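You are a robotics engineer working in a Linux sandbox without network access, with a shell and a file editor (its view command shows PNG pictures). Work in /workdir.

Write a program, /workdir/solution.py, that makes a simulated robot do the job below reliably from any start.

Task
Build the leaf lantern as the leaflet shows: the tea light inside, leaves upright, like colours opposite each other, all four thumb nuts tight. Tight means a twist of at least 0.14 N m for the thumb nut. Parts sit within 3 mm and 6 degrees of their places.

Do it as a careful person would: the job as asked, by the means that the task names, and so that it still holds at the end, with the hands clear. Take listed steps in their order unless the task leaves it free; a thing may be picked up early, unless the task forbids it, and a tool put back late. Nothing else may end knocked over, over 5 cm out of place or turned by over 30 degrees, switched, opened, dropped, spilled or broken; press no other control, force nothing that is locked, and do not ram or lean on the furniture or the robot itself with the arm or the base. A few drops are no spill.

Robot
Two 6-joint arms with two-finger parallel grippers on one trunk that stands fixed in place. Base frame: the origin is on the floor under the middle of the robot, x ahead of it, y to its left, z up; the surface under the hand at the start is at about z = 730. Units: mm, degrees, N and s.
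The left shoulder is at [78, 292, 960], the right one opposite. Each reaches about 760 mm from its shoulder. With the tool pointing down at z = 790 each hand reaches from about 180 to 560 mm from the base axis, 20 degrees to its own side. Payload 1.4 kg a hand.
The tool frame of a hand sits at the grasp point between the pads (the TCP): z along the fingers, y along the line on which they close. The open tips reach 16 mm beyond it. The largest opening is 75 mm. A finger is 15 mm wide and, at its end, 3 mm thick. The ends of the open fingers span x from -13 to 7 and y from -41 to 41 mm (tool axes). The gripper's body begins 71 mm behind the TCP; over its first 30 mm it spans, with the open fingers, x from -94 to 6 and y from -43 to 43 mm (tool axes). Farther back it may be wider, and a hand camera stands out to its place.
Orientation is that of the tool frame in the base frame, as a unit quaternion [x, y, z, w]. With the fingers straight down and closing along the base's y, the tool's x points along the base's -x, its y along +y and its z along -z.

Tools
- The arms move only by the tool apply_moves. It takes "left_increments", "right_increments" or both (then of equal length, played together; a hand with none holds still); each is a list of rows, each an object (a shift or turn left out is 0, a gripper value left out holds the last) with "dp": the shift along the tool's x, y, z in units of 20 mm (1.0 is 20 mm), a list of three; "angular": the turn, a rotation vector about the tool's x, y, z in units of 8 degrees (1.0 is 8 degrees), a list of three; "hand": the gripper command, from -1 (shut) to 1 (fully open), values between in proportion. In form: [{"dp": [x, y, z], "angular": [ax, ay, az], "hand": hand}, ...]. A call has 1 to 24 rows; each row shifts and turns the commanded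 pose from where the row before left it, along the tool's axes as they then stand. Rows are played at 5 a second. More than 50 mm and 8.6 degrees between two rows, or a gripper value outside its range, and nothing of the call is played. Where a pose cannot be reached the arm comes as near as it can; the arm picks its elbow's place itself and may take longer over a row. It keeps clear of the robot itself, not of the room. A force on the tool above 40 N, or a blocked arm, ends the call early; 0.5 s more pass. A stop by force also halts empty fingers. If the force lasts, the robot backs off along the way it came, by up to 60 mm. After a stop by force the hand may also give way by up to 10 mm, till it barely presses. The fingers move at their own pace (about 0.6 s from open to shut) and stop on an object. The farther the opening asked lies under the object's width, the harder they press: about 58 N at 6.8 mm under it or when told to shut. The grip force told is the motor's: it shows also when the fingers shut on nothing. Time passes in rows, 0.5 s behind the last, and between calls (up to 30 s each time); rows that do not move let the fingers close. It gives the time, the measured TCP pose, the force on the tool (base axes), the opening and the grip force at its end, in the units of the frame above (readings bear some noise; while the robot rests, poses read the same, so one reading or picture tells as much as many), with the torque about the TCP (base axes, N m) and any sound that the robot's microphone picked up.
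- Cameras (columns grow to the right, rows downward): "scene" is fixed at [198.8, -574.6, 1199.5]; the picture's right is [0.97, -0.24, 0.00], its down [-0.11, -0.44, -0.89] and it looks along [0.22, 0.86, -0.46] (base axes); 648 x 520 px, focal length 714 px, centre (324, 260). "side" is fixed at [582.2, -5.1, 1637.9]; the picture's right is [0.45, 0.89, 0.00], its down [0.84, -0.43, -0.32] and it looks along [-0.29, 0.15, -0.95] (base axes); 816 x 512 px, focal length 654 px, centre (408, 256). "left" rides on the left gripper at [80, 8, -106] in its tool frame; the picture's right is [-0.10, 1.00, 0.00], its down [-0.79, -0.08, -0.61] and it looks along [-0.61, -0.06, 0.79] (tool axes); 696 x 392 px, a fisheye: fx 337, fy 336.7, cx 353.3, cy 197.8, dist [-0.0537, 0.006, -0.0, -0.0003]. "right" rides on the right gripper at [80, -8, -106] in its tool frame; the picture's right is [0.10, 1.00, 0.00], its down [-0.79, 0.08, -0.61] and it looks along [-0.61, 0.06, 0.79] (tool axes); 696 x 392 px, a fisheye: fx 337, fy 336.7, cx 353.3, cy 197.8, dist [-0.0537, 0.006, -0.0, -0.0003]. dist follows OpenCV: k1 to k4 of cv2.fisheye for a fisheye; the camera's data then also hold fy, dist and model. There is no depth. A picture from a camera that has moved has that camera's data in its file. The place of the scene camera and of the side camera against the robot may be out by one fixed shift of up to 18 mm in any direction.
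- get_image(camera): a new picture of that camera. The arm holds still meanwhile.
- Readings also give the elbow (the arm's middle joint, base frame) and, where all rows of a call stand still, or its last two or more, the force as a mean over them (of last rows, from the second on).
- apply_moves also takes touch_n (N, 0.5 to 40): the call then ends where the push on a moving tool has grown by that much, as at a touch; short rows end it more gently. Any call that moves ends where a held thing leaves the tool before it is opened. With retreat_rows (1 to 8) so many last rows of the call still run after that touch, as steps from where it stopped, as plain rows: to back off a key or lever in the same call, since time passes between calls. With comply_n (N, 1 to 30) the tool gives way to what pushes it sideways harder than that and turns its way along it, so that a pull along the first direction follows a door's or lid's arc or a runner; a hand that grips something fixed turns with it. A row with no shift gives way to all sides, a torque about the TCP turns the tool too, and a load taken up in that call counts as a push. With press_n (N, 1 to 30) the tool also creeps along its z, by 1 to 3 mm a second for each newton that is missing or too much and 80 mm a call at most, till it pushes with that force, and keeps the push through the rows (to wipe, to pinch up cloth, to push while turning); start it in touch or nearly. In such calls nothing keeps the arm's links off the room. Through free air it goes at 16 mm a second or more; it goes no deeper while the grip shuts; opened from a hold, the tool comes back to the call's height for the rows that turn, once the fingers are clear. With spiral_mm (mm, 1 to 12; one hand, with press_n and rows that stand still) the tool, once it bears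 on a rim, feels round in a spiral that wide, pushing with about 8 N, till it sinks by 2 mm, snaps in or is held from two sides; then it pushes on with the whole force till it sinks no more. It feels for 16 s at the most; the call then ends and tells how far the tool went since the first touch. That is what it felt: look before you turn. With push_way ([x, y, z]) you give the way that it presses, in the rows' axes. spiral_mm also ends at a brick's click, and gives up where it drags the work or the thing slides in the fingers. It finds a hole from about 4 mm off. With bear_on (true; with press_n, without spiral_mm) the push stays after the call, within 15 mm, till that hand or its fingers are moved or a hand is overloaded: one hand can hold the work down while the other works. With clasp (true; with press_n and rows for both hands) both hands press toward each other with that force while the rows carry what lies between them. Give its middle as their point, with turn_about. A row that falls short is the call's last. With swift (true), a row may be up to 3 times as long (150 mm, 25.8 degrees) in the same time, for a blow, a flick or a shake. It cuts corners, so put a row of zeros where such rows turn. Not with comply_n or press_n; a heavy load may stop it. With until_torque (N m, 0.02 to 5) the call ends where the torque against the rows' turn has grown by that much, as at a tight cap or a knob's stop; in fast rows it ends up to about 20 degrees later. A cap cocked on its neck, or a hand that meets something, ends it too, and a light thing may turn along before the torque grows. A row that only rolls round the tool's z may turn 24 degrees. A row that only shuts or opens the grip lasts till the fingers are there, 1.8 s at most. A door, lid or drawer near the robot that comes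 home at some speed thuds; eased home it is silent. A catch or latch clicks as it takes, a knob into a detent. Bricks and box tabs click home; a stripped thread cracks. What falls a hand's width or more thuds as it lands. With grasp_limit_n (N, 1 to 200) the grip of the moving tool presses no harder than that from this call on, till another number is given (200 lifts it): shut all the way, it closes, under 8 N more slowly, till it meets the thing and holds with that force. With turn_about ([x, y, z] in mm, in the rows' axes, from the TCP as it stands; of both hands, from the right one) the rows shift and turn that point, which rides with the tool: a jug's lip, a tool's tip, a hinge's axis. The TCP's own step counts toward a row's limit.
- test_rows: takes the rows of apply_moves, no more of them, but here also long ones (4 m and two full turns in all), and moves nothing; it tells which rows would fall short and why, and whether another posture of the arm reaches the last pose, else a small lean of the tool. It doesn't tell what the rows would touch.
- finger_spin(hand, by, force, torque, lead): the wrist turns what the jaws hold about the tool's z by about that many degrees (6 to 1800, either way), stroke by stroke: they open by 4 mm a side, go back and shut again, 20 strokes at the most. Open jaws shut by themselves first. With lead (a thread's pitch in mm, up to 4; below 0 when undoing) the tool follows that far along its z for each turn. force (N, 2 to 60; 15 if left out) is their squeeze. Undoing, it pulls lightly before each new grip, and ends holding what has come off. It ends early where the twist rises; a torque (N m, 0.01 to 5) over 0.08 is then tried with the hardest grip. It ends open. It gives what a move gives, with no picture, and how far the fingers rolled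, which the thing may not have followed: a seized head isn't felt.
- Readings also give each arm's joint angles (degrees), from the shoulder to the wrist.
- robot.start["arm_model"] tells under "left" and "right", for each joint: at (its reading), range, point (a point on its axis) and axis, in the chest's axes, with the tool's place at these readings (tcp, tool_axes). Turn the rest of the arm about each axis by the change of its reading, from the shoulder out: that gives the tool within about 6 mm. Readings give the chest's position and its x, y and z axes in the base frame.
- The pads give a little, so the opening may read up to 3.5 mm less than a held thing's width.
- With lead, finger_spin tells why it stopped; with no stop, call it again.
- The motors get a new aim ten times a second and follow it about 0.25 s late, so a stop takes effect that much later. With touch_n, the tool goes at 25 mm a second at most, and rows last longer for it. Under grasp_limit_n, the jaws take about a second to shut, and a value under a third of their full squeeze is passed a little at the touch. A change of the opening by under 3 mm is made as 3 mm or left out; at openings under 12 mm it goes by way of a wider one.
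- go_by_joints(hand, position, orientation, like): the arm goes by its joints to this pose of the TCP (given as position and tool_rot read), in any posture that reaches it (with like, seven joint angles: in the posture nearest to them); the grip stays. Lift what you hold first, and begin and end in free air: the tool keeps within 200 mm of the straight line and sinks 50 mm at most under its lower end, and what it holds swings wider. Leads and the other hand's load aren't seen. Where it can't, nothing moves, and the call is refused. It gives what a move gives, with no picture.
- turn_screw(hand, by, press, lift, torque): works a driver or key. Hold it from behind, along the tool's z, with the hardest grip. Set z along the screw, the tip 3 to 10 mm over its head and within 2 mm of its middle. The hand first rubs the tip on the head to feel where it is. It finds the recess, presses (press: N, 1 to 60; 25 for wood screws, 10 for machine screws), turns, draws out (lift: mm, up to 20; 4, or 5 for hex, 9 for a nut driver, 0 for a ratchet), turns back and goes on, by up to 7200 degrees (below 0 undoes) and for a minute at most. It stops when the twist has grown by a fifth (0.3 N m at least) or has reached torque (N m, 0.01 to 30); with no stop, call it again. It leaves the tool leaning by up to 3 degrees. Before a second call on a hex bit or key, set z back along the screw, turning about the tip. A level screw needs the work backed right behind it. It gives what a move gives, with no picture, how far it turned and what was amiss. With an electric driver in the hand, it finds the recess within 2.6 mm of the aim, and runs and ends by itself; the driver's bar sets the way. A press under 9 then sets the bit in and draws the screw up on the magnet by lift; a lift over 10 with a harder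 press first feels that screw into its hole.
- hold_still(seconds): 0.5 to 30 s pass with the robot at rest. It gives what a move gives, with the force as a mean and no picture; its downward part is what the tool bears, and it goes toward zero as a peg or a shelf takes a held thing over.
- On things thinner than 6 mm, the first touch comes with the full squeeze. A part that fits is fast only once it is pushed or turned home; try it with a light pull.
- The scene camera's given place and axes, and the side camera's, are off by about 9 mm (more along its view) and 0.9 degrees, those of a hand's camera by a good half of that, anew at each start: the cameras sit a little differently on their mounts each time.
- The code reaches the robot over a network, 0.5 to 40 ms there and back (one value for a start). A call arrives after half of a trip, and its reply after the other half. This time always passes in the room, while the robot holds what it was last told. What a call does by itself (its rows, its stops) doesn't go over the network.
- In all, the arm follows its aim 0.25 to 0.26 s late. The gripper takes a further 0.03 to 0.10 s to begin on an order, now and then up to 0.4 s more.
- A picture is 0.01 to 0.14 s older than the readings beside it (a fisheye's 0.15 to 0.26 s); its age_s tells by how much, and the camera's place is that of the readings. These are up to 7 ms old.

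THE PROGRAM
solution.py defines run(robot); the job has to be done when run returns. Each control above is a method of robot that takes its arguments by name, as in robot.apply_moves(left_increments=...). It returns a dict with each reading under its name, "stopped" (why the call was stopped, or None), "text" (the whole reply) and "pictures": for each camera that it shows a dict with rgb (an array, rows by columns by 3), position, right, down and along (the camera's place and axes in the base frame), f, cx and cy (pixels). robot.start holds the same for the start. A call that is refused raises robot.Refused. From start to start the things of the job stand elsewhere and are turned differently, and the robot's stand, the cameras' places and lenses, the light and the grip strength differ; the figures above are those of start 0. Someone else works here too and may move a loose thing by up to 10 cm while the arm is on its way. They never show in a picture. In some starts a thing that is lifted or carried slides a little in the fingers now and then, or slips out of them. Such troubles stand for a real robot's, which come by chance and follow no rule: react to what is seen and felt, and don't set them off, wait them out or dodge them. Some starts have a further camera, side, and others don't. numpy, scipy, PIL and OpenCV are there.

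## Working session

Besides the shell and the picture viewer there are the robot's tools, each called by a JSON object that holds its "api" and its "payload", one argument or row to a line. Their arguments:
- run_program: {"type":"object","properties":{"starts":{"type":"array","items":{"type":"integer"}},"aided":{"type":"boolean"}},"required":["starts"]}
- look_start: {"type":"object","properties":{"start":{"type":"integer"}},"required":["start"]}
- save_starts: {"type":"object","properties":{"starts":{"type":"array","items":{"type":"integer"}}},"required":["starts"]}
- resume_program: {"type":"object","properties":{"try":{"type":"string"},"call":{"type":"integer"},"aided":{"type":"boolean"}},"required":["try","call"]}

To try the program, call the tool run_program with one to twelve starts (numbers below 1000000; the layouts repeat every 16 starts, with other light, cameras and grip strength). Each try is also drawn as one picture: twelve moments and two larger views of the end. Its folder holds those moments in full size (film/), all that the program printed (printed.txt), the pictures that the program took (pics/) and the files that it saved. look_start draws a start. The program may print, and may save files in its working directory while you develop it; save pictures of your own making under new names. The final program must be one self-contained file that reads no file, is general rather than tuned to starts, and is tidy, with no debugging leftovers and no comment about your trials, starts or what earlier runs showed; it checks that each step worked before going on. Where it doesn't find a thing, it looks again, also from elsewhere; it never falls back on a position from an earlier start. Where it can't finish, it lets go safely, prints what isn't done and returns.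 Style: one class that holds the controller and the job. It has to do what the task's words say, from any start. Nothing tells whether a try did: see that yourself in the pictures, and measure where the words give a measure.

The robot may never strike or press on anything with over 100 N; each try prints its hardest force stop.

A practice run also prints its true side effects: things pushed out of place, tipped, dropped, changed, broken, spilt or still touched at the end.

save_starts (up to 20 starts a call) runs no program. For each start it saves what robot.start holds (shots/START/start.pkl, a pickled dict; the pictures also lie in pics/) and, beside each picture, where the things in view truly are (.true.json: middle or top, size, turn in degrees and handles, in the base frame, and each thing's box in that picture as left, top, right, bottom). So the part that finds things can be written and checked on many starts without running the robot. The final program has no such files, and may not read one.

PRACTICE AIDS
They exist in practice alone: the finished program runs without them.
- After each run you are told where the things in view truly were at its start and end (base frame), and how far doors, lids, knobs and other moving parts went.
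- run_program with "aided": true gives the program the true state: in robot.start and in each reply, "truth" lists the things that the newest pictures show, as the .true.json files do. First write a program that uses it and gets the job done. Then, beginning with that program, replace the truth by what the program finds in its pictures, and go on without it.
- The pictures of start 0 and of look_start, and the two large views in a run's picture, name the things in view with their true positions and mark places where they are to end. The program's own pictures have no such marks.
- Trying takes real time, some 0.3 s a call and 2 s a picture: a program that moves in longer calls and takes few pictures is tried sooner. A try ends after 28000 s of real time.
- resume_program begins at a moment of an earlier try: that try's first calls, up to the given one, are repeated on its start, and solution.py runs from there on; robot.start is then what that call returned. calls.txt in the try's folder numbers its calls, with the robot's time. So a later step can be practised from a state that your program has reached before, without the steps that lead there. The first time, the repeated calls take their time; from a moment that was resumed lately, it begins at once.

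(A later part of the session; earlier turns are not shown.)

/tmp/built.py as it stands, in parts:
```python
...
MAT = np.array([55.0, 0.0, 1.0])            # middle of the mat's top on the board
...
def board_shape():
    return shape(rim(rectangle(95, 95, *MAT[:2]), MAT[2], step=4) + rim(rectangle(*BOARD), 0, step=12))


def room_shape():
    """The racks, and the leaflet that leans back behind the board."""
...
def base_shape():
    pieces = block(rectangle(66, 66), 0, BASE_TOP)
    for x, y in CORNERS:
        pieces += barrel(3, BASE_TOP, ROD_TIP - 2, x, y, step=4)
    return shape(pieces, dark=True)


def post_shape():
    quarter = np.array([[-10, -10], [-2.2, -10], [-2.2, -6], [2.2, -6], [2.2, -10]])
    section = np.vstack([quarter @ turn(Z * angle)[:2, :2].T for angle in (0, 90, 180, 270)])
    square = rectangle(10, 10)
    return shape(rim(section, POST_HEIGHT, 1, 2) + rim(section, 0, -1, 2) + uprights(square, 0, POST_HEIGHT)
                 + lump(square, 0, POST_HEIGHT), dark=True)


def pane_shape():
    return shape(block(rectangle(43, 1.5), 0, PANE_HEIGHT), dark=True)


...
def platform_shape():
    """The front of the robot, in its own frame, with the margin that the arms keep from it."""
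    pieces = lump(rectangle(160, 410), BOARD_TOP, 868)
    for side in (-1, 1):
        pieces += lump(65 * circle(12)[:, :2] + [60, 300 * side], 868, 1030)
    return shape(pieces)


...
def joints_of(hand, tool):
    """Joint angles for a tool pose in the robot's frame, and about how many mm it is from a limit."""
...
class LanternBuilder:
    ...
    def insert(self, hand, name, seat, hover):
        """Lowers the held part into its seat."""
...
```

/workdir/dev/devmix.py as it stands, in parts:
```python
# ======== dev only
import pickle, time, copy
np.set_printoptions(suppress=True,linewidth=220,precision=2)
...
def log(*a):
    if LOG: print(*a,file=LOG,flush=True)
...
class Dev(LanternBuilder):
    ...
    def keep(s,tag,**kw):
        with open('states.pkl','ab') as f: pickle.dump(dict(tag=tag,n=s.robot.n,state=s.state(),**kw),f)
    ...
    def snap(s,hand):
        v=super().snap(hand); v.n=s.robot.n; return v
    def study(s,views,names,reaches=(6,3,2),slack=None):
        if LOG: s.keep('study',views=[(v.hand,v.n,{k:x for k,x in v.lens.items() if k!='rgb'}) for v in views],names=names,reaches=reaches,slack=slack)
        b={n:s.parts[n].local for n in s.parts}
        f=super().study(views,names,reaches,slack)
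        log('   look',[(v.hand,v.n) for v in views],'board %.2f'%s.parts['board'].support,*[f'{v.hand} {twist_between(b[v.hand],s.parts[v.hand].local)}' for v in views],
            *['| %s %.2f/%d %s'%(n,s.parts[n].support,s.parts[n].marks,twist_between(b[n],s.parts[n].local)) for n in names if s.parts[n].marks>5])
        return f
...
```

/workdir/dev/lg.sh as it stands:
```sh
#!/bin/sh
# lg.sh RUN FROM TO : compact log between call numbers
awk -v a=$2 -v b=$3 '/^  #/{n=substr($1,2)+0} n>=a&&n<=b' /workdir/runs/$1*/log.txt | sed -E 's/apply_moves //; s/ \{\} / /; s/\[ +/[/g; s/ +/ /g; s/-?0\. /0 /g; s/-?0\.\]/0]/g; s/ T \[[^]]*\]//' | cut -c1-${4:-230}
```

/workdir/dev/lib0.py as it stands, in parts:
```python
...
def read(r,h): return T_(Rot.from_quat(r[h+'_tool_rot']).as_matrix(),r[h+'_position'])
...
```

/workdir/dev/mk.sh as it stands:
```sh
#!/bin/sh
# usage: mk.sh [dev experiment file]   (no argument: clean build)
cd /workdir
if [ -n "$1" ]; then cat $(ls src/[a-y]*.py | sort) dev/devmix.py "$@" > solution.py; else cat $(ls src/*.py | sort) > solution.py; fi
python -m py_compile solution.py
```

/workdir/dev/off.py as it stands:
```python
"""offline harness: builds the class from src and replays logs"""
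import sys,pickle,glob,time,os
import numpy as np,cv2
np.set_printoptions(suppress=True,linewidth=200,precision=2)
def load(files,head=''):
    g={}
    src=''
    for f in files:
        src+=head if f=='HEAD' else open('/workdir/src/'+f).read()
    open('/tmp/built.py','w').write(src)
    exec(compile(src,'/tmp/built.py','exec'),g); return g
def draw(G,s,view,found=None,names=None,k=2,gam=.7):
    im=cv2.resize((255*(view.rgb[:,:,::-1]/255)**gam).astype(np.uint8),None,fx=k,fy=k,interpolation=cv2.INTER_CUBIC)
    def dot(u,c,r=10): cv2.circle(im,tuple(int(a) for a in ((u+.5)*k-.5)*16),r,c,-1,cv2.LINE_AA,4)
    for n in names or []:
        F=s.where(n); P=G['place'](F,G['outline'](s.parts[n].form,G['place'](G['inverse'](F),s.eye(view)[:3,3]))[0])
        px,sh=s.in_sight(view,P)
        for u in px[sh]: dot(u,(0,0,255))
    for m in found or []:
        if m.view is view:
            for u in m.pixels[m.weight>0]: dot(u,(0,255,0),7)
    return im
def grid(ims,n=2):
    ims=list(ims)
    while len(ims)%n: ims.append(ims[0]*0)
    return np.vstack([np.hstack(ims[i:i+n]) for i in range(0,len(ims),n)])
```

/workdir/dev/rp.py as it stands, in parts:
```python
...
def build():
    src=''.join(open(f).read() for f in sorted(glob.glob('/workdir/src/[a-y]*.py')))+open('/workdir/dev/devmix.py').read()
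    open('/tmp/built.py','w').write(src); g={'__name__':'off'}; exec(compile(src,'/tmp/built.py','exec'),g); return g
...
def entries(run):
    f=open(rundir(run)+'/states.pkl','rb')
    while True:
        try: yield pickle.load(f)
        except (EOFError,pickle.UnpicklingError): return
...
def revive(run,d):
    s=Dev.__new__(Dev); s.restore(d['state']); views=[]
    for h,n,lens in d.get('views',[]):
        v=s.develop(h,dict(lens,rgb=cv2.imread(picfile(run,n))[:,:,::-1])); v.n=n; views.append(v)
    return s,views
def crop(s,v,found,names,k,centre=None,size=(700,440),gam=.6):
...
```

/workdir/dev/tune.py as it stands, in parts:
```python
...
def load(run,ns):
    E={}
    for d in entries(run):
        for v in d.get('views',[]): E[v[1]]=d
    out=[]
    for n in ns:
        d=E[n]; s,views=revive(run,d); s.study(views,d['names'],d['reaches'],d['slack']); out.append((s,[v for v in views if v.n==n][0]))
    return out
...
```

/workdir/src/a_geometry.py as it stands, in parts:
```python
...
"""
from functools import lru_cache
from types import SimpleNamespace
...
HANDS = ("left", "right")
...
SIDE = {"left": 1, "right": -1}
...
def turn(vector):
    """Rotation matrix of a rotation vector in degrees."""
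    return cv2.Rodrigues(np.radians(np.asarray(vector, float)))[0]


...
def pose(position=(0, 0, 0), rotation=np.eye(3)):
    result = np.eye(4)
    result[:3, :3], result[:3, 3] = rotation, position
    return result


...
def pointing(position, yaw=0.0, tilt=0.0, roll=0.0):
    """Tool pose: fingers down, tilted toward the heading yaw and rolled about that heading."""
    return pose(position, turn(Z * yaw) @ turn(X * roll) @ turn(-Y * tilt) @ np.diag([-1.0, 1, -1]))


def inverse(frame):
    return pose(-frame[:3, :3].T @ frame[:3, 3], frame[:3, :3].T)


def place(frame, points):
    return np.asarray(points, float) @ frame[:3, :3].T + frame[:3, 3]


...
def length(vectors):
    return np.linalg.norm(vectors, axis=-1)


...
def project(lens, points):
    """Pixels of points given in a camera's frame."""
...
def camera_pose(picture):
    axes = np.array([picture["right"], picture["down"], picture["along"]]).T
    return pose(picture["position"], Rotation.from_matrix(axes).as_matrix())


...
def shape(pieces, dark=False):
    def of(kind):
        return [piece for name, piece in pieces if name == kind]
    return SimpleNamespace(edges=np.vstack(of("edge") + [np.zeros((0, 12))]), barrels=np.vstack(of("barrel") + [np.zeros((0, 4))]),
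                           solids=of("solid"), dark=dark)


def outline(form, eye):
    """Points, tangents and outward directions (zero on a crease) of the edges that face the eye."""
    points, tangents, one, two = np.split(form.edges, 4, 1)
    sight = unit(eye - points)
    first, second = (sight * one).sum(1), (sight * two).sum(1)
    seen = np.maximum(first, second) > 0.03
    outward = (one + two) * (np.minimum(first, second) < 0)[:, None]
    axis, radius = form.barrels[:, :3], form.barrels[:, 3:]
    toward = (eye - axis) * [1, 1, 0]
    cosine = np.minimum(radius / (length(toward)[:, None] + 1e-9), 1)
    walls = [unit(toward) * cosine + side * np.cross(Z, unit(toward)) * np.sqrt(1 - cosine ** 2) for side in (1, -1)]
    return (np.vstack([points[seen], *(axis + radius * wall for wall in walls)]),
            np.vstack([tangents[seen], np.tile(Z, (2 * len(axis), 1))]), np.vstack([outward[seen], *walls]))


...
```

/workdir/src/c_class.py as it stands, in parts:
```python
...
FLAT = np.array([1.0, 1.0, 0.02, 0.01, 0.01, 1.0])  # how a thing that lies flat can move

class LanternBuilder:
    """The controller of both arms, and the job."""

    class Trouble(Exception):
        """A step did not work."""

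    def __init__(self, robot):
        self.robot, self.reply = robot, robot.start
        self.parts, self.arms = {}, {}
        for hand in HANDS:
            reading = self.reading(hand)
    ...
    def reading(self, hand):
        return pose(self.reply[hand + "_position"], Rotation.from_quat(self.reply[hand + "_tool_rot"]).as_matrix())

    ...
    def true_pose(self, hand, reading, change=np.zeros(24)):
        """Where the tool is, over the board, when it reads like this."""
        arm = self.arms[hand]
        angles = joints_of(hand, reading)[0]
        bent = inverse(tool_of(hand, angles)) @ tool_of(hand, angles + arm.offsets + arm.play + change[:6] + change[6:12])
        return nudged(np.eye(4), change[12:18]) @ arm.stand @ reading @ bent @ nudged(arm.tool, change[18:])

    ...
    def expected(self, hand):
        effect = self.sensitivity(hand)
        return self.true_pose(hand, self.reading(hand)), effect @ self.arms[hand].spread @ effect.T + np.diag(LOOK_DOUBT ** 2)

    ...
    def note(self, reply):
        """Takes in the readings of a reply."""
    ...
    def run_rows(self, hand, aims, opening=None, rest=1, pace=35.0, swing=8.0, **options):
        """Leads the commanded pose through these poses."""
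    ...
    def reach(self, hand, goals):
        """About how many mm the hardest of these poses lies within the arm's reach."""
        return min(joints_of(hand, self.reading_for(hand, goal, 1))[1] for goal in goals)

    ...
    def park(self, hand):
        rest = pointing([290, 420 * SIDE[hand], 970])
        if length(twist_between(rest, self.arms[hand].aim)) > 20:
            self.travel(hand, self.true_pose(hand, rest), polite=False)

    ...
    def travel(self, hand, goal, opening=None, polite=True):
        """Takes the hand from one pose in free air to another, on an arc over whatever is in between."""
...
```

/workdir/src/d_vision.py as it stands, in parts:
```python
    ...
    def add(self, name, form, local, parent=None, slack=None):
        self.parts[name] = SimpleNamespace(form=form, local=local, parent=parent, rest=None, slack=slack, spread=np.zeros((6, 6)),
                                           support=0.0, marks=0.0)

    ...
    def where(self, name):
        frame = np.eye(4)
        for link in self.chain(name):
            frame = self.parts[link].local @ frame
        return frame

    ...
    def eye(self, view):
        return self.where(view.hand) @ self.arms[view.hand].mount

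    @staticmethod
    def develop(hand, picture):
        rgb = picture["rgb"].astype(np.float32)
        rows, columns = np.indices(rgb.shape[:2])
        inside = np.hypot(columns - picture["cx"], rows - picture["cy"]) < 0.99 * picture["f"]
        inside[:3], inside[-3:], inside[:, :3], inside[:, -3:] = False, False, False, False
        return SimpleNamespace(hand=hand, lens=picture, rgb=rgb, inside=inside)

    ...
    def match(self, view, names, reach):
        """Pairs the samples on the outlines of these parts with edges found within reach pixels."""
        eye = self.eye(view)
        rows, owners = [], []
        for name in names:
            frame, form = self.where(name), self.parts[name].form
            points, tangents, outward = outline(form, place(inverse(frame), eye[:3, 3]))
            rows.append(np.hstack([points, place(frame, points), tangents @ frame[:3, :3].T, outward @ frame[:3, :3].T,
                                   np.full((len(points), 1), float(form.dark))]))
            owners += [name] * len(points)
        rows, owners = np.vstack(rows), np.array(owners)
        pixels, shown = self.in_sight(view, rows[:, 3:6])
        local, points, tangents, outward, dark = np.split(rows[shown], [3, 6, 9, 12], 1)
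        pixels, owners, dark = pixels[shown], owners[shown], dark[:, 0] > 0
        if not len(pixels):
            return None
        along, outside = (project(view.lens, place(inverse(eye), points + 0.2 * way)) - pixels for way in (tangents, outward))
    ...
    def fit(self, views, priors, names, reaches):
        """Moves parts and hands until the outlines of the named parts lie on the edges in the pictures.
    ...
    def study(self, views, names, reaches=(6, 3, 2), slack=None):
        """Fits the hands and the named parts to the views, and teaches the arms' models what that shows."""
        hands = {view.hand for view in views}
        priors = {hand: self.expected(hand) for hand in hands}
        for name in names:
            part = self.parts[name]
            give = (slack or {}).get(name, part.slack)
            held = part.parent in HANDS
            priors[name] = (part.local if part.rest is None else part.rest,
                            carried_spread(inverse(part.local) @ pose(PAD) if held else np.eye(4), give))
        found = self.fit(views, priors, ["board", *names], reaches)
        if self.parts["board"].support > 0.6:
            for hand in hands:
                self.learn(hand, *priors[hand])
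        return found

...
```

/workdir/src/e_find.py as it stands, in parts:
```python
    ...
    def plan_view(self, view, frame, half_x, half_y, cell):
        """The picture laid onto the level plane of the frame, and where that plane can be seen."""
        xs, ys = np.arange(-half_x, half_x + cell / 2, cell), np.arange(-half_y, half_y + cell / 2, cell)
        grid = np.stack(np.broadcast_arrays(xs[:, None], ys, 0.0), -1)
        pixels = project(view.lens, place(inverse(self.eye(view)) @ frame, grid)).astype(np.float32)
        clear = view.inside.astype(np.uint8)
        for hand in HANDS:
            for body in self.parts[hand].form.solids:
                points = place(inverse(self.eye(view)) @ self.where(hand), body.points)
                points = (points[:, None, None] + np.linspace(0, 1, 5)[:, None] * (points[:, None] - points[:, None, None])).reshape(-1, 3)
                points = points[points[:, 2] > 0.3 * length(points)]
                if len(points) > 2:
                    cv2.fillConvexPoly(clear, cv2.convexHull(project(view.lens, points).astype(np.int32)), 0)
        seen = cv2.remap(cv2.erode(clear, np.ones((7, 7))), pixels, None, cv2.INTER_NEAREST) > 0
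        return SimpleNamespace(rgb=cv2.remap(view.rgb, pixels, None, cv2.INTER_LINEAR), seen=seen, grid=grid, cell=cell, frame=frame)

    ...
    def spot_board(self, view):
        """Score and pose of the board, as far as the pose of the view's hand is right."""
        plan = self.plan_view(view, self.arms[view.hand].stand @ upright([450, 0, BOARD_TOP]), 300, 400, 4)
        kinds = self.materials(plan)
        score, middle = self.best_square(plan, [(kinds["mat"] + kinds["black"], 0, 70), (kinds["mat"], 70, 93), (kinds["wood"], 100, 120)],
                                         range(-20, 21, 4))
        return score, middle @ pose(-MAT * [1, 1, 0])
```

```bash
cd /workdir; cat > src/f_survey.py <<'E'

    # ------------------------------------------------------------------------ getting to know the place

    def calibrate_camera(self, hand, views):
        """Finds how the camera sits on the hand from the fingers, the only thing that stays dark in all views."""
        view = self.develop(hand, dict(views[0].lens, rgb=np.max([view.rgb for view in views], 0)))
        self.arms[hand].mount = inverse(self.reading(hand)) @ camera_pose(views[-1].lens)
        parts, self.parts = self.parts, {}
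        self.add(hand, shape([]), np.eye(4))
        self.add("fingers", shape([("edge", parts[hand].form.edges)], dark=True), np.eye(4), hand)
        self.fit([view], {"fingers": (np.eye(4), np.diag(np.square([3.5] * 3 + [0.35] * 3)))}, ["fingers"], (25, 16, 8, 4, 2))
        fingers, self.parts = self.parts["fingers"], parts
        if fingers.support > 0.8:
            self.arms[hand].mount = inverse(fingers.local) @ self.arms[hand].mount
        return fingers.support > 0.8

    def lay_out(self, board):
        """Makes this pose of the board the origin of the job's frame."""
        for arm in self.arms.values():
            arm.stand = inverse(board) @ arm.stand
        self.note(self.reply)
        self.add("board", board_shape(), np.eye(4))
        self.add("room", room_shape(), np.eye(4))
        self.add("platform", platform_shape(), inverse(board))
        self.add("base", base_shape(), pose(MAT), slack=FLAT)
        for k in range(4):
            self.add(f"post{k}", post_shape(), pose([-50, 150 + 55 * k, 0]), slack=[0.5, 0.5, 0.05, 0.2, 0.2, 1.5])
            self.add(f"pane{k}", pane_shape(), pose([-5 + 45 * k, -235, 0], turn(-2 * Y) @ turn(90 * Z)), slack=[1.5, 0.7, 0.05, 1.5, 0.05, 0.7])
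            for name in (f"post{k}", f"pane{k}"):
                self.parts[name].rest = self.parts[name].local

    def lock_on(self, view):
        """Fits a view whose pose is still rough. Returns whether the board fits."""
        hand = view.hand
        prior = self.expected(hand)
        best = (0.0, prior[0])
        for start in (prior[0], inverse(self.spot_board(view)[1]) @ prior[0]):
            self.parts[hand].local = start
            self.fit([view], {hand: prior}, ["board"], (24, 16, 10, 6, 4, 3, 2))
            if self.parts["board"].support > best[0]:
                best = (self.parts["board"].support, self.parts[hand].local)
        self.parts[hand].local = best[1]
        if best[0] > 0.7:
            self.study([view], [], (3, 2))
        return best[0] > 0.7

    def get_bearings(self, hand):
        """Calibrates the hand's camera and finds where the arm stands against the board. Returns the views that fitted."""
        shots, views = [], []
        for (x, y, z), yaw, tilt in FIRST_LOOKS:
            self.run_rows(hand, [pointing([x, SIDE[hand] * y, z], SIDE[hand] * yaw, tilt)])
            shots.append((self.reply, self.snap(hand)))
            if len(shots) < 3 or not self.calibrate_camera(hand, [view for _, view in shots]):
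                continue
            if "board" not in self.parts:
                spotted = []
                for reply, view in shots:
                    self.note(reply)
                    spotted.append(self.spot_board(view))
                self.lay_out(max(spotted, key=lambda entry: entry[0])[1])
            for reply, view in shots:
                self.note(reply)
                if view.hand and self.lock_on(view):
                    views.append(self.freeze(view))
            if len(views) > 1:
                return views
        raise self.Trouble(f"the {hand} hand's camera does not find the work board")

    def vantages(self):
        """Hands and poses from which, between them, the whole of the table in reach is seen."""
        found = []
        for hand in HANDS:
            for (x, y, z), yaw, tilt in VANTAGES:
                found.append((hand, self.true_pose(hand, pointing([x, SIDE[hand] * y, z], SIDE[hand] * yaw, tilt))))
        return found

    def view_from(self, hand, goal):
        self.travel(hand, goal, 75)
        view = self.snap(hand)
        self.study([view], [], (10, 6, 3, 2))
        return self.freeze(view)
E
python - <<'E'
p='/workdir/src/d_vision.py'; t=open(p).read()
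t=t.replace('''        return self.where(view.hand) @ self.arms[view.hand].mount
''','''        return self.where(view.hand) @ self.arms[view.hand].mount if view.hand else view.eye

    def freeze(self, view):
        """Keeps a view good for later, when its hand has moved on."""
        clear = view.inside.astype(np.uint8)
        for hand in HANDS:
            for body in self.parts[hand].form.solids:
                points = place(inverse(self.eye(view)) @ self.where(hand), body.points)
                points = (points[:, None, None] + np.linspace(0, 1, 5)[:, None] * (points[:, None] - points[:, None, None])).reshape(-1, 3)
                points = points[points[:, 2] > 0.3 * length(points)]
                if len(points) > 2:
                    cv2.fillConvexPoly(clear, cv2.convexHull(project(view.lens, points).astype(np.int32)), 0)
        view.eye, view.inside, view.hand = self.eye(view), cv2.erode(clear, np.ones((7, 7))) > 0, None
        return view
''')
t=t.replace("hands = {view.hand for view in views}","hands = [view.hand for view in views if view.hand]")
t=t.replace('''            points, tangents, outward = outline(form, place(inverse(frame), eye[:3, 3]))
''','''            points, tangents, outward, dark = outline(form, place(inverse(frame), eye[:3, 3]))
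''').replace('''outward @ frame[:3, :3].T,
                                   np.full((len(points), 1), float(form.dark))]))''','''outward @ frame[:3, :3].T, dark[:, None]]))''')
open(p,'w').write(t)
p='/workdir/src/a_geometry.py'; t=open(p).read()
t=t.replace('''"""Points, tangents and outward directions (zero on a crease) of the edges that face the eye."""''','''"""Points, tangents and outward directions (zero on a crease) of the edges that face the eye, and which are dark inside."""''')
t=t.replace('''    return (np.vstack([points[seen], *(axis + radius * wall for wall in walls)]),
            np.vstack([tangents[seen], np.tile(Z, (2 * len(axis), 1))]), np.vstack([outward[seen], *walls]))''','''    return (np.vstack([points[seen], *(axis + radius * wall for wall in walls)]), np.vstack([tangents[seen], np.tile(Z, (2 * len(axis), 1))]),
            np.vstack([outward[seen], *walls]), np.repeat([form.dark, False], [seen.sum(), 2 * len(axis)]))''')
open(p,'w').write(t)
p='/workdir/src/e_find.py'; t=open(p).read()
a=t.index("        clear = view.inside.astype"); b=t.index("        return SimpleNamespace(rgb=cv2.remap")
t=t[:a]+"        seen = cv2.remap(view.inside.astype(np.uint8), pixels, None, cv2.INTER_NEAREST) > 0\n"+t[b:]
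t=t.replace("plan = self.plan_view(view, self.arms[view.hand].stand @","plan = self.plan_view(self.freeze(copy(view)), self.arms[view.hand].stand @")
open(p,'w').write(t)
p='/workdir/src/a_geometry.py'; t=open(p).read()
t=t.replace("from functools import","from copy import copy\nfrom functools import")
open(p,'w').write(t)
p='/workdir/src/c_class.py'; t=open(p).read()
t=t.replace('''

class LanternBuilder:''','''
# Poses of the left hand to look from, as position, heading and tilt in the robot's frame; the right one mirrors them.
FIRST_LOOKS = (((310, 150, 950), -10, 12), ((340, 110, 930), -35, 20), ((350, 30, 940), 5, 8),
               ((300, 200, 960), -55, 5), ((380, 180, 950), -20, 25), ((290, 60, 930), 25, 15))
VANTAGES = (((260, 0, 950), -80, -10), ((260, 150, 950), -90, -10), ((270, 330, 950), -90, -10), ((420, 360, 950), -80, 0), ((440, 180, 940), -75, 10),
            ((420, 100, 940), 0, 10), ((400, 280, 940), 0, 5), ((300, 330, 950), 0, -5), ((300, 150, 950), 70, 0))


class LanternBuilder:''')
open(p,'w').write(t)
p='/workdir/dev/devmix.py'; t=open(p).read()
t=t.replace("import pickle, time, copy","import pickle, time")
t=t.replace("views=[(v.hand,v.n,{k:x for k,x in v.lens.items() if k!='rgb'}) for v in views]","views=[(v.hand,v.n,{k:x for k,x in v.lens.items() if k!='rgb'},getattr(v,'eye',None),None if v.hand else np.packbits(v.inside)) for v in views]")
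t=t.replace("for v in views],\n            *['|","for v in views if v.hand],\n            *['|")
open(p,'w').write(t)
p='/workdir/dev/rp.py'; t=open(p).read()
t=t.replace("for h,n,lens in d.get('views',[]):","for h,n,lens,*x in d.get('views',[]):").replace("v.n=n; views.append(v)","v.n=n; views.append(v)\n        if not h: v.eye=x[0]; v.inside=np.unpackbits(x[1])[:v.inside.size].reshape(v.inside.shape)>0")
open(p,'w').write(t)
E
cat > dev/x7.py <<'E'

@guarded
def run(s):
    V=[]
    for h in HANDS: s.run_rows(h,[pointing([290,420*SIDE[h],970])],75)
    for h in HANDS:
        v=s.get_bearings(h); V+=v; log('bearings',len(v))
        for hh,g in s.vantages():
            if hh==h:
                log('reach',s.reach(h,[g]))
                try: V.append(s.view_from(h,g))
                except s.Trouble as e: print('T',e)
        s.park(h)
    s.keep('views',views=[(v.hand,v.n,{k:x for k,x in v.lens.items() if k!='rgb'},v.eye,np.packbits(v.inside)) for v in V],truth=s.robot.start['truth'])
    print(len(V))
E
sh dev/mk.sh dev/x7.py; cd dev; python - <<'E'
from rp import *
for (p,y,t) in FIRST_LOOKS+VANTAGES: a,m=joints_of('left',pointing(p,y,t)); print(p,y,t,a.round(),round(m))
E
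```

```text
(310, 150, 950) -10 12 [-30.   3. 107.  58.  86. -20.] 111
(340, 110, 930) -35 20 [-34.   7. 109.  45.  90.   1.] 166
(350, 30, 940) 5 8 [-41.  30.  75.  70.  84. -46.] 66
(300, 200, 960) -55 5 [-26.   2. 107.  67.  92.  29.] 75
(380, 180, 950) -20 25 [-21.   2. 110.  43.  90.  -1.] 171
(290, 60, 930) 25 15 [-46.  13. 101.  62.  76. -71.] 97
(260, 0, 950) -80 -10 [-60.  40.  61.  89.  87.  20.] -13
(260, 150, 950) -90 -10 [-48.   9. 105.  74.  83.  42.] 47
(270, 330, 950) -90 -10 [-11. -11. 124.  69.  80.  78.] 66
(420, 360, 950) -80 0 [ 3. 21. 86. 73. 90. 83.] 53
(440, 180, 940) -75 10 [-19.  29.  76.  69.  98.  55.] 67
(420, 100, 940) 0 10 [-28.  32.  71.  68.  85. -28.] 63
(400, 280, 940) 0 5 [-3. 20. 89. 66. 90. -3.] 81
(300, 330, 950) 0 -5 [  6.   8. 104.  73.  90.   6.] 52
(300, 150, 950) 70 0 [-23.   2. 110.  69.  90. -93.] 60
```

```bash
cd /workdir; sed -i 's/VANTAGES = (((260, 0, 950), -80, -10)/VANTAGES = (((250, 20, 945), -80, 0)/' src/c_class.py; sh dev/mk.sh dev/x7.py
```

```text
(no output)
```

{"api": "run_program", "payload": {
  "starts": [96,98,101,105,106,108],
  "aided": true
}}

```text
start 96: the program ran to its end; ended at 66 s after 52 calls; force stops 0; side effects: none; picture: runs/019_start96/film.png
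truly, at the start (base frame, mm): battery tea light middle [293.0, -74.0, 755.0], turned 100.0 degrees; grooved post middle [300.0, 437.0, 789.0], turned -90.0 degrees; lantern pane middle [343.0, -113.0, 788.0], turned -90.0 degrees; grooved post middle [300.0, 382.0, 789.0], turned -90.0 degrees; lantern pane middle [433.0, -113.0, 788.0], turned -90.0 degrees; grooved post middle [300.0, 327.0, 789.0], turned -90.0 degrees; lantern pane middle [478.0, -113.0, 788.0], turned -90.0 degrees; grooved post middle [300.0, 272.0, 789.0], turned -90.0 degrees; lantern pane middle [388.0, -113.0, 788.0], turned -90.0 degrees; lantern roof middle [422.0, 301.0, 750.0], turned 138.0 degrees; lantern dome middle [190.0, 109.0, 757.0], turned 77.0 degrees; thumb nut middle [251.0, 66.0, 746.0], turned -65.0 degrees; thumb nut middle [290.0, 24.0, 746.0], turned 5.0 degrees; thumb nut middle [288.0, 148.0, 746.0], turned 158.0 degrees; thumb nut middle [293.0, 106.0, 746.0], turned -101.0 degrees; lantern base middle [405.0, 122.0, 803.0], turned -90.0 degrees
truly, at the end (base frame, mm): battery tea light middle [293.0, -74.0, 755.0], turned 100.0 degrees; grooved post middle [300.0, 437.0, 789.0], turned -90.0 degrees; lantern pane middle [343.0, -113.0, 788.0], turned -90.0 degrees; grooved post middle [300.0, 382.0, 789.0], turned -90.0 degrees; lantern pane middle [433.0, -113.0, 788.0], turned -90.0 degrees; grooved post middle [300.0, 327.0, 789.0], turned -90.0 degrees; lantern pane middle [478.0, -113.0, 788.0], turned -90.0 degrees; grooved post middle [300.0, 272.0, 789.0], turned -90.0 degrees; lantern pane middle [388.0, -113.0, 788.0], turned -90.0 degrees; lantern roof middle [422.0, 301.0, 750.0], turned 138.0 degrees; lantern dome middle [190.0, 109.0, 757.0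], turned 77.0 degrees; thumb nut middle [251.0, 66.0, 746.0], turned -65.0 degrees; thumb nut middle [290.0, 24.0, 746.0], turned 5.0 degrees; thumb nut middle [288.0, 148.0, 746.0], turned 158.0 degrees; thumb nut middle [293.0, 106.0, 746.0], turned -101.0 degrees; leaf pane middle [346.0, 608.0, 739.0], turned 0.0 degrees
24
61 s real, 5 cpu

start 98: the program ran to its end; ended at 68 s after 52 calls; force stops 0; side effects: none; picture: runs/019_start98/film.png
truly, at the start (base frame, mm): battery tea light middle [407.0, -220.0, 755.0], turned -16.0 degrees; grooved post middle [400.0, 287.0, 789.0], turned -90.0 degrees; lantern pane middle [447.0, -263.0, 788.0], turned -90.0 degrees; grooved post middle [400.0, 232.0, 789.0], turned -90.0 degrees; lantern pane middle [533.0, -263.0, 788.0], turned -90.0 degrees; grooved post middle [400.0, 177.0, 789.0], turned -90.0 degrees; lantern pane middle [578.0, -263.0, 788.0], turned -90.0 degrees; grooved post middle [400.0, 122.0, 789.0], turned -90.0 degrees; lantern pane middle [489.0, -263.0, 788.0], turned -90.0 degrees; lantern roof middle [565.0, 254.0, 749.0], turned -175.0 degrees; lantern dome middle [495.0, -162.0, 757.0], turned -141.0 degrees; thumb nut middle [487.0, 69.0, 747.0], turned -90.0 degrees; thumb nut middle [345.0, -3.0, 746.0], turned -90.0 degrees; thumb nut middle [405.0, -106.0, 747.0], turned 169.0 degrees; thumb nut middle [347.0, -45.0, 746.0], turned -137.0 degrees; lantern work board middle [450.0, -28.0, 745.0], turned -90.0 degrees
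truly, at the end (base frame, mm): battery tea light middle [407.0, -220.0, 755.0], turned -16.0 degrees; grooved post middle [400.0, 287.0, 789.0], turned -90.0 degrees; lantern pane middle [447.0, -263.0, 788.0], turned -90.0 degrees; grooved post middle [400.0, 232.0, 789.0], turned -90.0 degrees; lantern pane middle [533.0, -263.0, 788.0], turned -90.0 degrees; grooved post middle [400.0, 177.0, 789.0], turned -90.0 degrees; lantern pane middle [578.0, -263.0, 788.0], turned -90.0 degrees; grooved post middle [400.0, 122.0, 789.0], turned -90.0 degrees; lantern pane middle [489.0, -263.0, 788.0], turned -90.0 degrees; lantern roof middle [565.0, 254.0, 749.0], turned -175.0 degrees; lantern dome middle [495.0, -162.0, 757.0], turned -141.0 degrees; thumb nut middle [487.0, 69.0, 747.0], turned -90.0 degrees; thumb nut middle [345.0, -3.0, 746.0], turned -90.0 degrees; thumb nut middle [405.0, -106.0, 747.0], turned 169.0 degrees; thumb nut middle [347.0, -45.0, 746.0], turned -137.0 degrees; leaf pane middle [446.0, 458.0, 739.0], turned 0.0 degrees
24
59 s real, 5 cpu

start 101: the program ran to its end; ended at 68 s after 52 calls; force stops 0; side effects: none; picture: runs/019_start101/film.png
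truly, at the start (base frame, mm): battery tea light middle [331.0, -211.0, 755.0], turned -70.0 degrees; grooved post middle [450.0, 337.0, 789.0], turned -90.0 degrees; lantern pane middle [494.0, -213.0, 788.0], turned -90.0 degrees; grooved post middle [450.0, 282.0, 789.0], turned -90.0 degrees; lantern pane middle [584.0, -213.0, 788.0], turned -90.0 degrees; grooved post middle [450.0, 227.0, 789.0], turned -90.0 degrees; lantern pane middle [629.0, -213.0, 788.0], turned -90.0 degrees; grooved post middle [450.0, 172.0, 789.0], turned -90.0 degrees; lantern pane middle [539.0, -213.0, 788.0], turned -90.0 degrees; lantern roof middle [607.0, 341.0, 749.0], turned 136.0 degrees; lantern dome middle [332.0, -73.0, 757.0], turned 172.0 degrees; thumb nut middle [469.0, 130.0, 746.0], turned -121.0 degrees; thumb nut middle [470.0, -74.0, 747.0], turned -29.0 degrees; thumb nut middle [396.0, 47.0, 746.0], turned 113.0 degrees; thumb nut middle [441.0, 76.0, 746.0], turned -83.0 degrees; lantern work board middle [500.0, 22.0, 745.0], turned -90.0 degrees
truly, at the end (base frame, mm): battery tea light middle [331.0, -211.0, 755.0], turned -70.0 degrees; grooved post middle [450.0, 337.0, 789.0], turned -90.0 degrees; lantern pane middle [494.0, -213.0, 788.0], turned -90.0 degrees; grooved post middle [450.0, 282.0, 789.0], turned -90.0 degrees; lantern pane middle [584.0, -213.0, 788.0], turned -90.0 degrees; grooved post middle [450.0, 227.0, 789.0], turned -90.0 degrees; lantern pane middle [629.0, -213.0, 788.0], turned -90.0 degrees; grooved post middle [450.0, 172.0, 789.0], turned -90.0 degrees; lantern pane middle [539.0, -213.0, 788.0], turned -90.0 degrees; lantern roof middle [607.0, 341.0, 749.0], turned 136.0 degrees; lantern dome middle [332.0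, -73.0, 757.0], turned 172.0 degrees; thumb nut middle [469.0, 130.0, 746.0], turned -121.0 degrees; thumb nut middle [470.0, -74.0, 747.0], turned -29.0 degrees; thumb nut middle [396.0, 47.0, 746.0], turned 113.0 degrees; thumb nut middle [441.0, 76.0, 746.0], turned -83.0 degrees; leaf pane middle [496.0, 508.0, 739.0], turned 0.0 degrees
24
54 s real, 5 cpu

start 105: the program ran to its end; ended at 67 s after 52 calls; force stops 0; side effects: none; picture: runs/019_start105/film.png
truly, at the start (base frame, mm): battery tea light middle [456.0, -70.0, 755.0], turned 115.0 degrees; grooved post middle [350.0, 387.0, 789.0], turned -90.0 degrees; lantern pane middle [393.0, -163.0, 788.0], turned -90.0 degrees; grooved post middle [350.0, 332.0, 789.0], turned -90.0 degrees; lantern pane middle [483.0, -163.0, 788.0], turned -90.0 degrees; grooved post middle [350.0, 277.0, 789.0], turned -90.0 degrees; lantern pane middle [528.0, -163.0, 788.0], turned -90.0 degrees; grooved post middle [350.0, 222.0, 789.0], turned -90.0 degrees; lantern pane middle [438.0, -163.0, 788.0], turned -90.0 degrees; lantern roof middle [498.0, 319.0, 749.0], turned 77.0 degrees; lantern dome middle [293.0, -167.0, 757.0], turned -25.0 degrees; thumb nut middle [324.0, 186.0, 746.0], turned -169.0 degrees; thumb nut middle [336.0, -13.0, 746.0], turned 148.0 degrees; thumb nut middle [374.0, 178.0, 746.0], turned 153.0 degrees; thumb nut middle [343.0, 76.0, 746.0], turned 82.0 degrees; lantern work board middle [400.0, 72.0, 745.0], turned -90.0 degrees
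truly, at the end (base frame, mm): battery tea light middle [456.0, -70.0, 755.0], turned 115.0 degrees; grooved post middle [350.0, 387.0, 789.0], turned -90.0 degrees; lantern pane middle [393.0, -163.0, 788.0], turned -90.0 degrees; grooved post middle [350.0, 332.0, 789.0], turned -90.0 degrees; lantern pane middle [483.0, -163.0, 788.0], turned -90.0 degrees; grooved post middle [350.0, 277.0, 789.0], turned -90.0 degrees; lantern pane middle [528.0, -163.0, 788.0], turned -90.0 degrees; grooved post middle [350.0, 222.0, 789.0], turned -90.0 degrees; lantern pane middle [438.0, -163.0, 788.0], turned -90.0 degrees; lantern roof middle [498.0, 319.0, 749.0], turned 77.0 degrees; lantern dome middle [293.0, -167.0, 757.0], turned -25.0 degrees; thumb nut middle [324.0, 186.0, 746.0], turned -169.0 degrees; thumb nut middle [336.0, -13.0, 746.0], turned 148.0 degrees; thumb nut middle [374.0, 178.0, 746.0], turned 153.0 degrees; thumb nut middle [343.0, 76.0, 746.0], turned 82.0 degrees; leaf pane middle [396.0, 558.0, 739.0], turned 0.0 degrees
24
56 s real, 5 cpu

start 106: the program ran to its end; ended at 67 s after 52 calls; force stops 0; side effects: none; picture: runs/019_start106/film.png
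truly, at the start (base frame, mm): battery tea light middle [263.0, 159.0, 752.0], turned 131.0 degrees; grooved post middle [400.0, 437.0, 789.0], turned -90.0 degrees; lantern pane middle [443.0, -113.0, 788.0], turned -90.0 degrees; grooved post middle [400.0, 382.0, 789.0], turned -90.0 degrees; lantern pane middle [533.0, -113.0, 788.0], turned -90.0 degrees; grooved post middle [400.0, 327.0, 789.0], turned -90.0 degrees; lantern pane middle [578.0, -113.0, 788.0], turned -90.0 degrees; grooved post middle [400.0, 272.0, 789.0], turned -90.0 degrees; lantern pane middle [488.0, -113.0, 788.0], turned -90.0 degrees; lantern roof middle [553.0, 369.0, 749.0], turned -105.0 degrees; lantern dome middle [530.0, -219.0, 757.0], turned -69.0 degrees; thumb nut middle [411.0, 109.0, 747.0], turned -42.0 degrees; thumb nut middle [361.0, 175.0, 746.0], turned -80.0 degrees; thumb nut middle [345.0, 92.0, 746.0], turned -90.0 degrees; thumb nut middle [406.0, 38.0, 747.0], turned -46.0 degrees; lantern work board middle [450.0, 122.0, 745.0], turned -90.0 degrees
truly, at the end (base frame, mm): battery tea light middle [263.0, 159.0, 752.0], turned 131.0 degrees; grooved post middle [400.0, 437.0, 789.0], turned -90.0 degrees; lantern pane middle [443.0, -113.0, 788.0], turned -90.0 degrees; grooved post middle [400.0, 382.0, 789.0], turned -90.0 degrees; lantern pane middle [533.0, -113.0, 788.0], turned -90.0 degrees; grooved post middle [400.0, 327.0, 789.0], turned -90.0 degrees; lantern pane middle [578.0, -113.0, 788.0], turned -90.0 degrees; grooved post middle [400.0, 272.0, 789.0], turned -90.0 degrees; lantern pane middle [488.0, -113.0, 788.0], turned -90.0 degrees; lantern roof middle [553.0, 369.0, 749.0], turned -105.0 degrees; lantern dome middle [530.0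, -219.0, 757.0], turned -69.0 degrees; thumb nut middle [411.0, 109.0, 747.0], turned -42.0 degrees; thumb nut middle [361.0, 175.0, 746.0], turned -80.0 degrees; thumb nut middle [345.0, 92.0, 746.0], turned -90.0 degrees; thumb nut middle [406.0, 38.0, 747.0], turned -46.0 degrees; leaf pane middle [446.0, 608.0, 739.0], turned 0.0 degrees
24
61 s real, 5 cpu

start 108: the program ran to its end; ended at 67 s after 52 calls; force stops 0; side effects: none; picture: runs/019_start108/film.png
truly, at the start (base frame, mm): battery tea light middle [315.0, -1.0, 752.0], turned -65.0 degrees; grooved post middle [450.0, 287.0, 789.0], turned -90.0 degrees; lantern pane middle [493.0, -263.0, 788.0], turned -90.0 degrees; grooved post middle [450.0, 232.0, 789.0], turned -90.0 degrees; lantern pane middle [583.0, -263.0, 788.0], turned -90.0 degrees; grooved post middle [450.0, 177.0, 789.0], turned -90.0 degrees; lantern pane middle [628.0, -263.0, 788.0], turned -90.0 degrees; grooved post middle [450.0, 122.0, 789.0], turned -90.0 degrees; lantern pane middle [538.0, -263.0, 788.0], turned -90.0 degrees; lantern roof middle [633.0, 274.0, 749.0], turned 91.0 degrees; lantern dome middle [370.0, -250.0, 757.0], turned 64.0 degrees; thumb nut middle [397.0, -30.0, 746.0], turned -91.0 degrees; thumb nut middle [437.0, 9.0, 746.0], turned -136.0 degrees; thumb nut middle [455.0, 52.0, 747.0], turned -15.0 degrees; thumb nut middle [470.0, -133.0, 746.0], turned 7.0 degrees; leaf pane middle [496.0, 458.0, 739.0], turned 0.0 degrees
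truly, at the end (base frame, mm): battery tea light middle [315.0, -1.0, 752.0], turned -65.0 degrees; grooved post middle [450.0, 287.0, 789.0], turned -90.0 degrees; lantern pane middle [493.0, -263.0, 788.0], turned -90.0 degrees; grooved post middle [450.0, 232.0, 789.0], turned -90.0 degrees; lantern pane middle [583.0, -263.0, 788.0], turned -90.0 degrees; grooved post middle [450.0, 177.0, 789.0], turned -90.0 degrees; lantern pane middle [628.0, -263.0, 788.0], turned -90.0 degrees; grooved post middle [450.0, 122.0, 789.0], turned -90.0 degrees; lantern pane middle [538.0, -263.0, 788.0], turned -90.0 degrees; lantern roof middle [633.0, 274.0, 749.0], turned 91.0 degrees; lantern dome middle [370.0, -250.0, 757.0], turned 64.0 degrees; thumb nut middle [397.0, -30.0, 746.0], turned -91.0 degrees; thumb nut middle [437.0, 9.0, 746.0], turned -136.0 degrees; thumb nut middle [455.0, 52.0, 747.0], turned -15.0 degrees; thumb nut middle [470.0, -133.0, 746.0], turned 7.0 degrees; leaf pane middle [496.0, 458.0, 739.0], turned 0.0 degrees
23
61 s real, 5 cpu
```

```bash
cd /workdir; for r in runs/019*; do echo $r $(grep -E 'bearings' $r/log.txt) $(grep -oE 'board [0-9.]+' $r/log.txt | cut -c7- | tr '\n' ' '); done; cd dev; cat > /tmp/t.py <<'E'
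import sys; sys.path.insert(0,'/workdir/dev')
from rp import *
d=[d for d in entries('019_start108') if d['tag']=='views'][0]; s,V=revive('019_start108',d)
ims=[]
for v in V[:12]:
    im=(v.rgb*(.4+.6*v.inside[...,None])).astype(np.uint8)[:,:,::-1]; ims.append(cv2.resize(im,(464,261),interpolation=cv2.INTER_AREA))
cv2.imwrite('../v/a.png',grid(ims,3))
E
python /tmp/t.py
```

```text
runs/019_start101 bearings 3 bearings 3 0.92 0.93 0.93 0.98 0.97 0.93 0.83 0.96 0.90 0.91 0.77 0.97 0.96 0.92 0.91 0.98 1.00 1.00 0.64 0.92 0.92 0.79 0.94 0.97
runs/019_start105 bearings 3 bearings 3 0.95 0.95 0.99 0.94 0.88 0.89 0.93 0.99 0.99 0.98 0.92 0.97 0.95 0.89 0.97 0.95 0.95 0.76 0.87 0.90 0.95 0.96 0.97 0.97
runs/019_start106 bearings 3 bearings 3 0.96 0.97 0.97 0.99 0.96 0.92 0.95 0.94 0.95 0.97 0.87 1.00 0.89 0.92 0.96 0.98 0.96 0.94 0.89 0.94 0.93 0.98 0.95 0.90
runs/019_start108 bearings 2 bearings 3 0.78 0.72 0.91 0.92 0.80 0.70 0.85 0.79 0.42 0.38 0.75 0.98 0.94 0.88 0.94 0.93 0.95 0.43 0.89 0.92 0.88 0.84 0.97
runs/019_start96 bearings 3 bearings 3 0.94 0.95 0.94 1.00 0.92 0.80 0.97 0.99 0.96 0.99 0.96 0.98 0.94 0.90 0.96 0.93 0.88 0.91 0.95 0.95 0.95 0.97 0.96 0.82
runs/019_start98 bearings 3 bearings 3 0.95 0.89 0.95 0.96 0.93 0.80 0.59 0.94 0.93 0.92 0.81 0.92 0.97 0.94 0.91 0.97 0.89 0.86 0.82 0.94 0.96 0.86 0.88 0.97
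```

View /workdir/v/a.png

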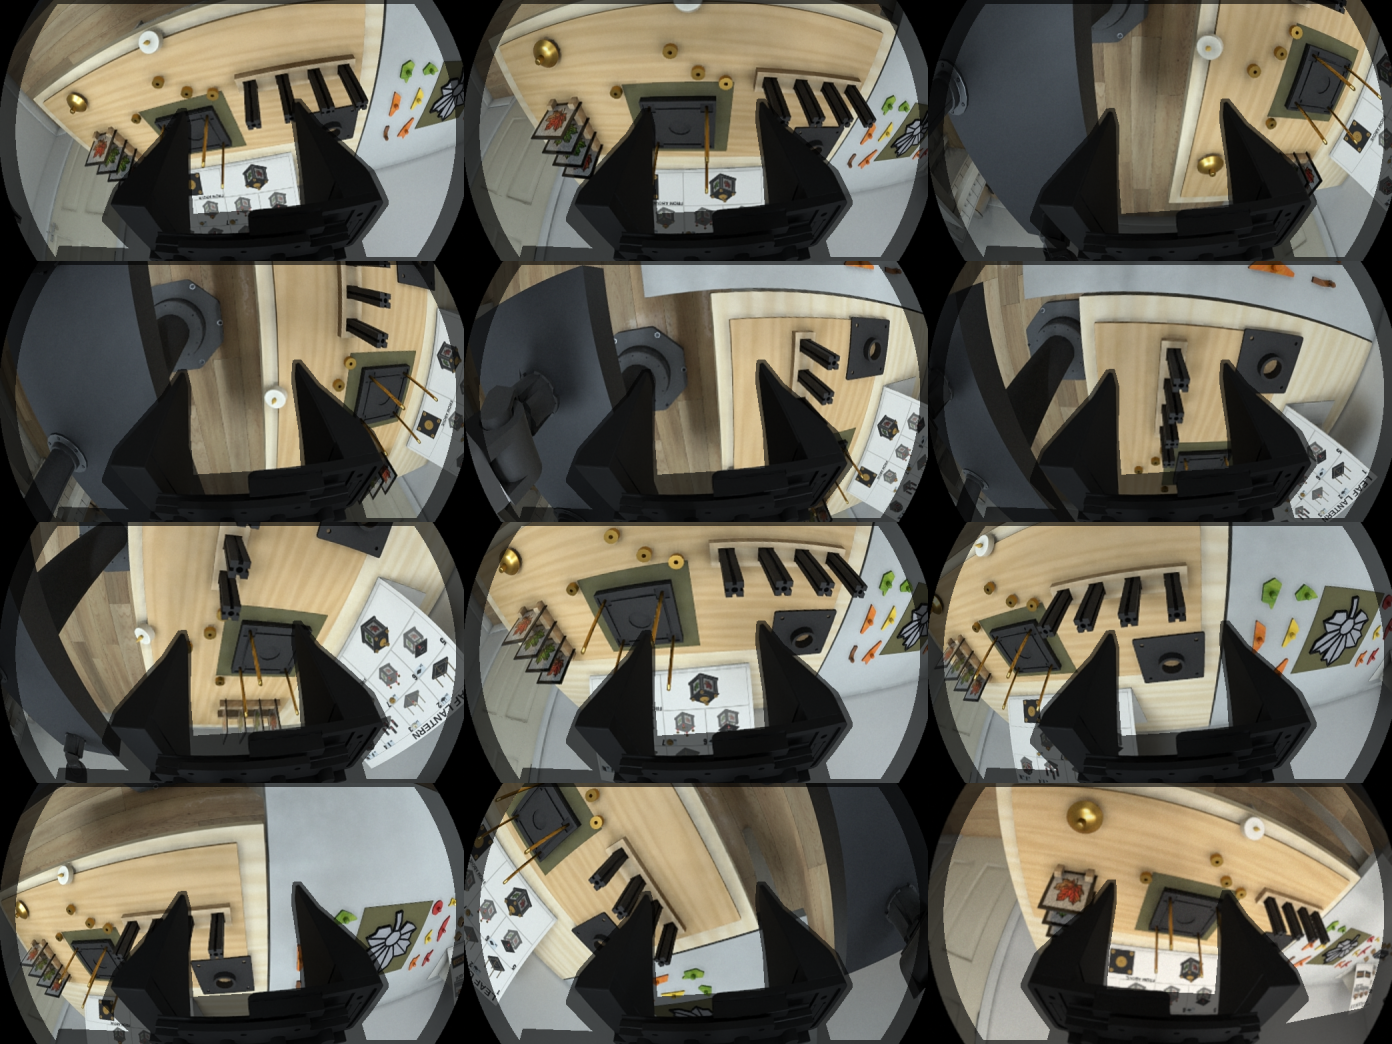

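```bash
cd /workdir/dev; sh lg.sh 019_start108 0 30 150 | grep -E 'look|bear'; python rp.py 019_start108 ../v/a.png 4 8 18 22
```

```text
 look [('left', 4)] board 0.78 left [-0.02 0.02 0.02 0 0.01 0 ]
 look [('left', 8)] board 0.72 left [0.02 0 -0.03 0 0 0 ]
bearings 2
 look [('left', 10)] board 0.91 left [1.48 -1.71 -0.3 0.59 -0.23 0.05]
 look [('left', 12)] board 0.92 left [-1.37 -1.05 0.24 0.01 -0.38 0.44]
 look [('left', 14)] board 0.80 left [-0.78 -0.54 0.22 -0.25 -0.37 0 ]
 look [('left', 16)] board 0.70 left [2.49 -0.6 0.42 0.06 0.1 0.03]
 look [('left', 18)] board 0.85 left [1.67 0.02 -0.18 -0.01 -0.01 0.02]
 look [('left', 20)] board 0.79 left [-0.09 1.39 0.01 0.08 -0.02 -0.19]
 look [('left', 22)] board 0.42 left [0.37 1.27 -0.26 0.12 -0.08 -0.07]
 look [('left', 24)] board 0.38 left [-0.74 0.27 -0.37 0.15 -0.17 -0.15]
 look [('left', 26)] board 0.75 left [-1. 0.47 -0.7 0.51 -0.09 0.07]Traceback (most recent call last):
  File "/workdir/dev/rp.py", line 35, in <module>
    f=s.study(views,d['names'],d['reaches'],d['slack']); v=[v for v in views if v.n==n][0]
                    ~^^^^^^^^^
KeyError: 'names'
```

View /workdir/v/a.png

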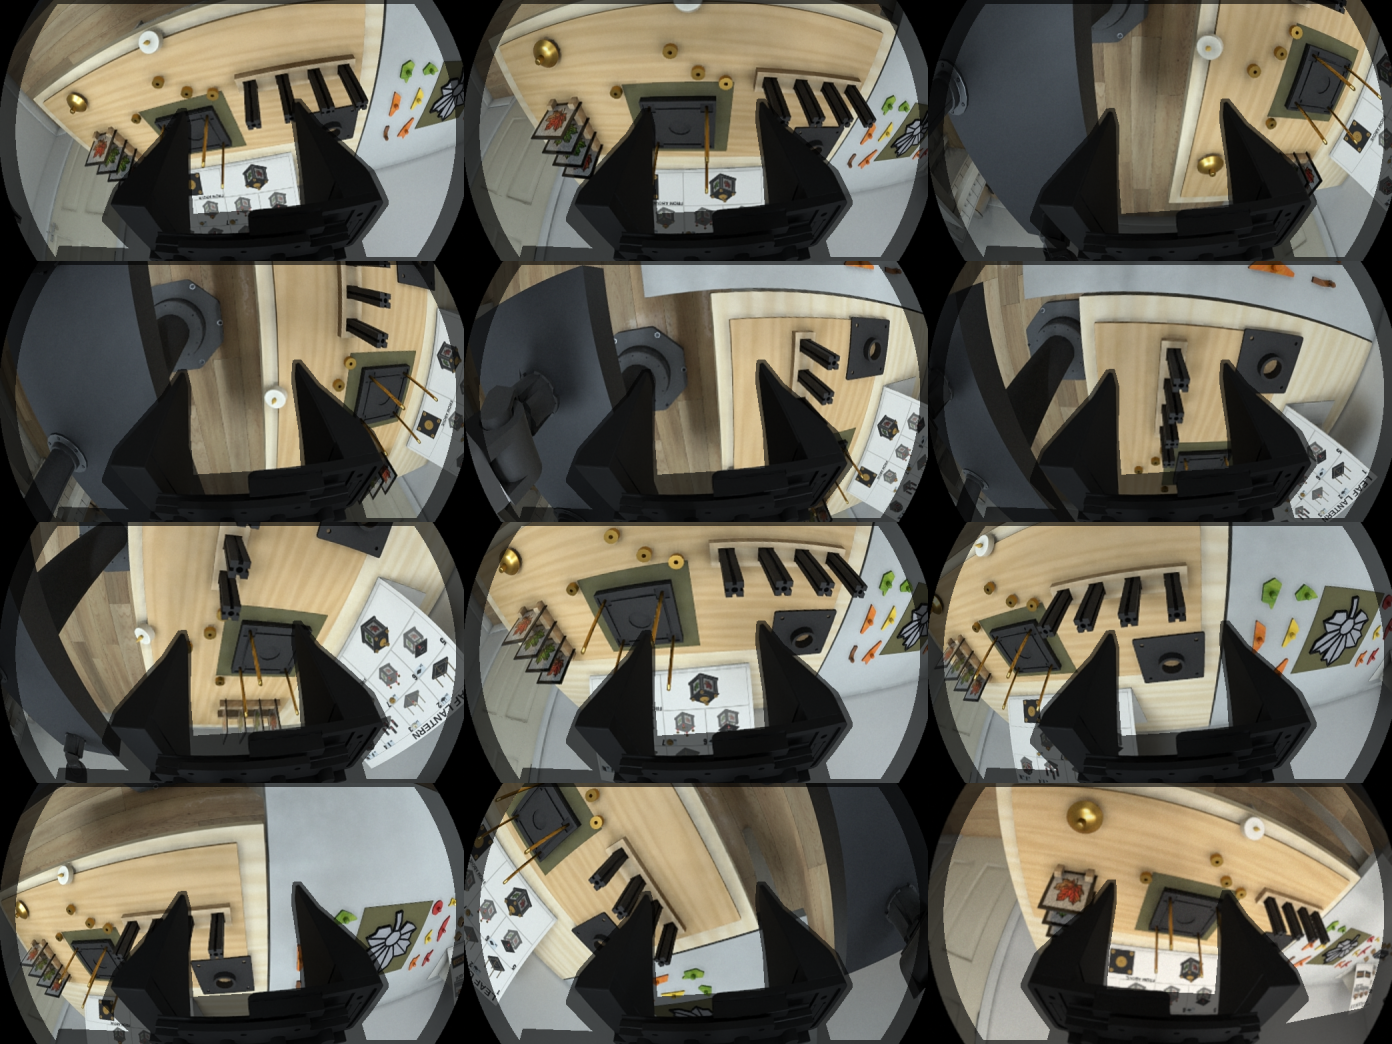

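```bash
cd /workdir/dev; sed -i "s/for v in d.get('views',\[\]): E\[v\[1\]\]=d/for v in d.get('views',[]):\n            if v[0]: E[v[1]]=d/" rp.py tune.py; python rp.py 019_start108 ../v/a.png 4 8 18 22
```

```text
(no output)
```

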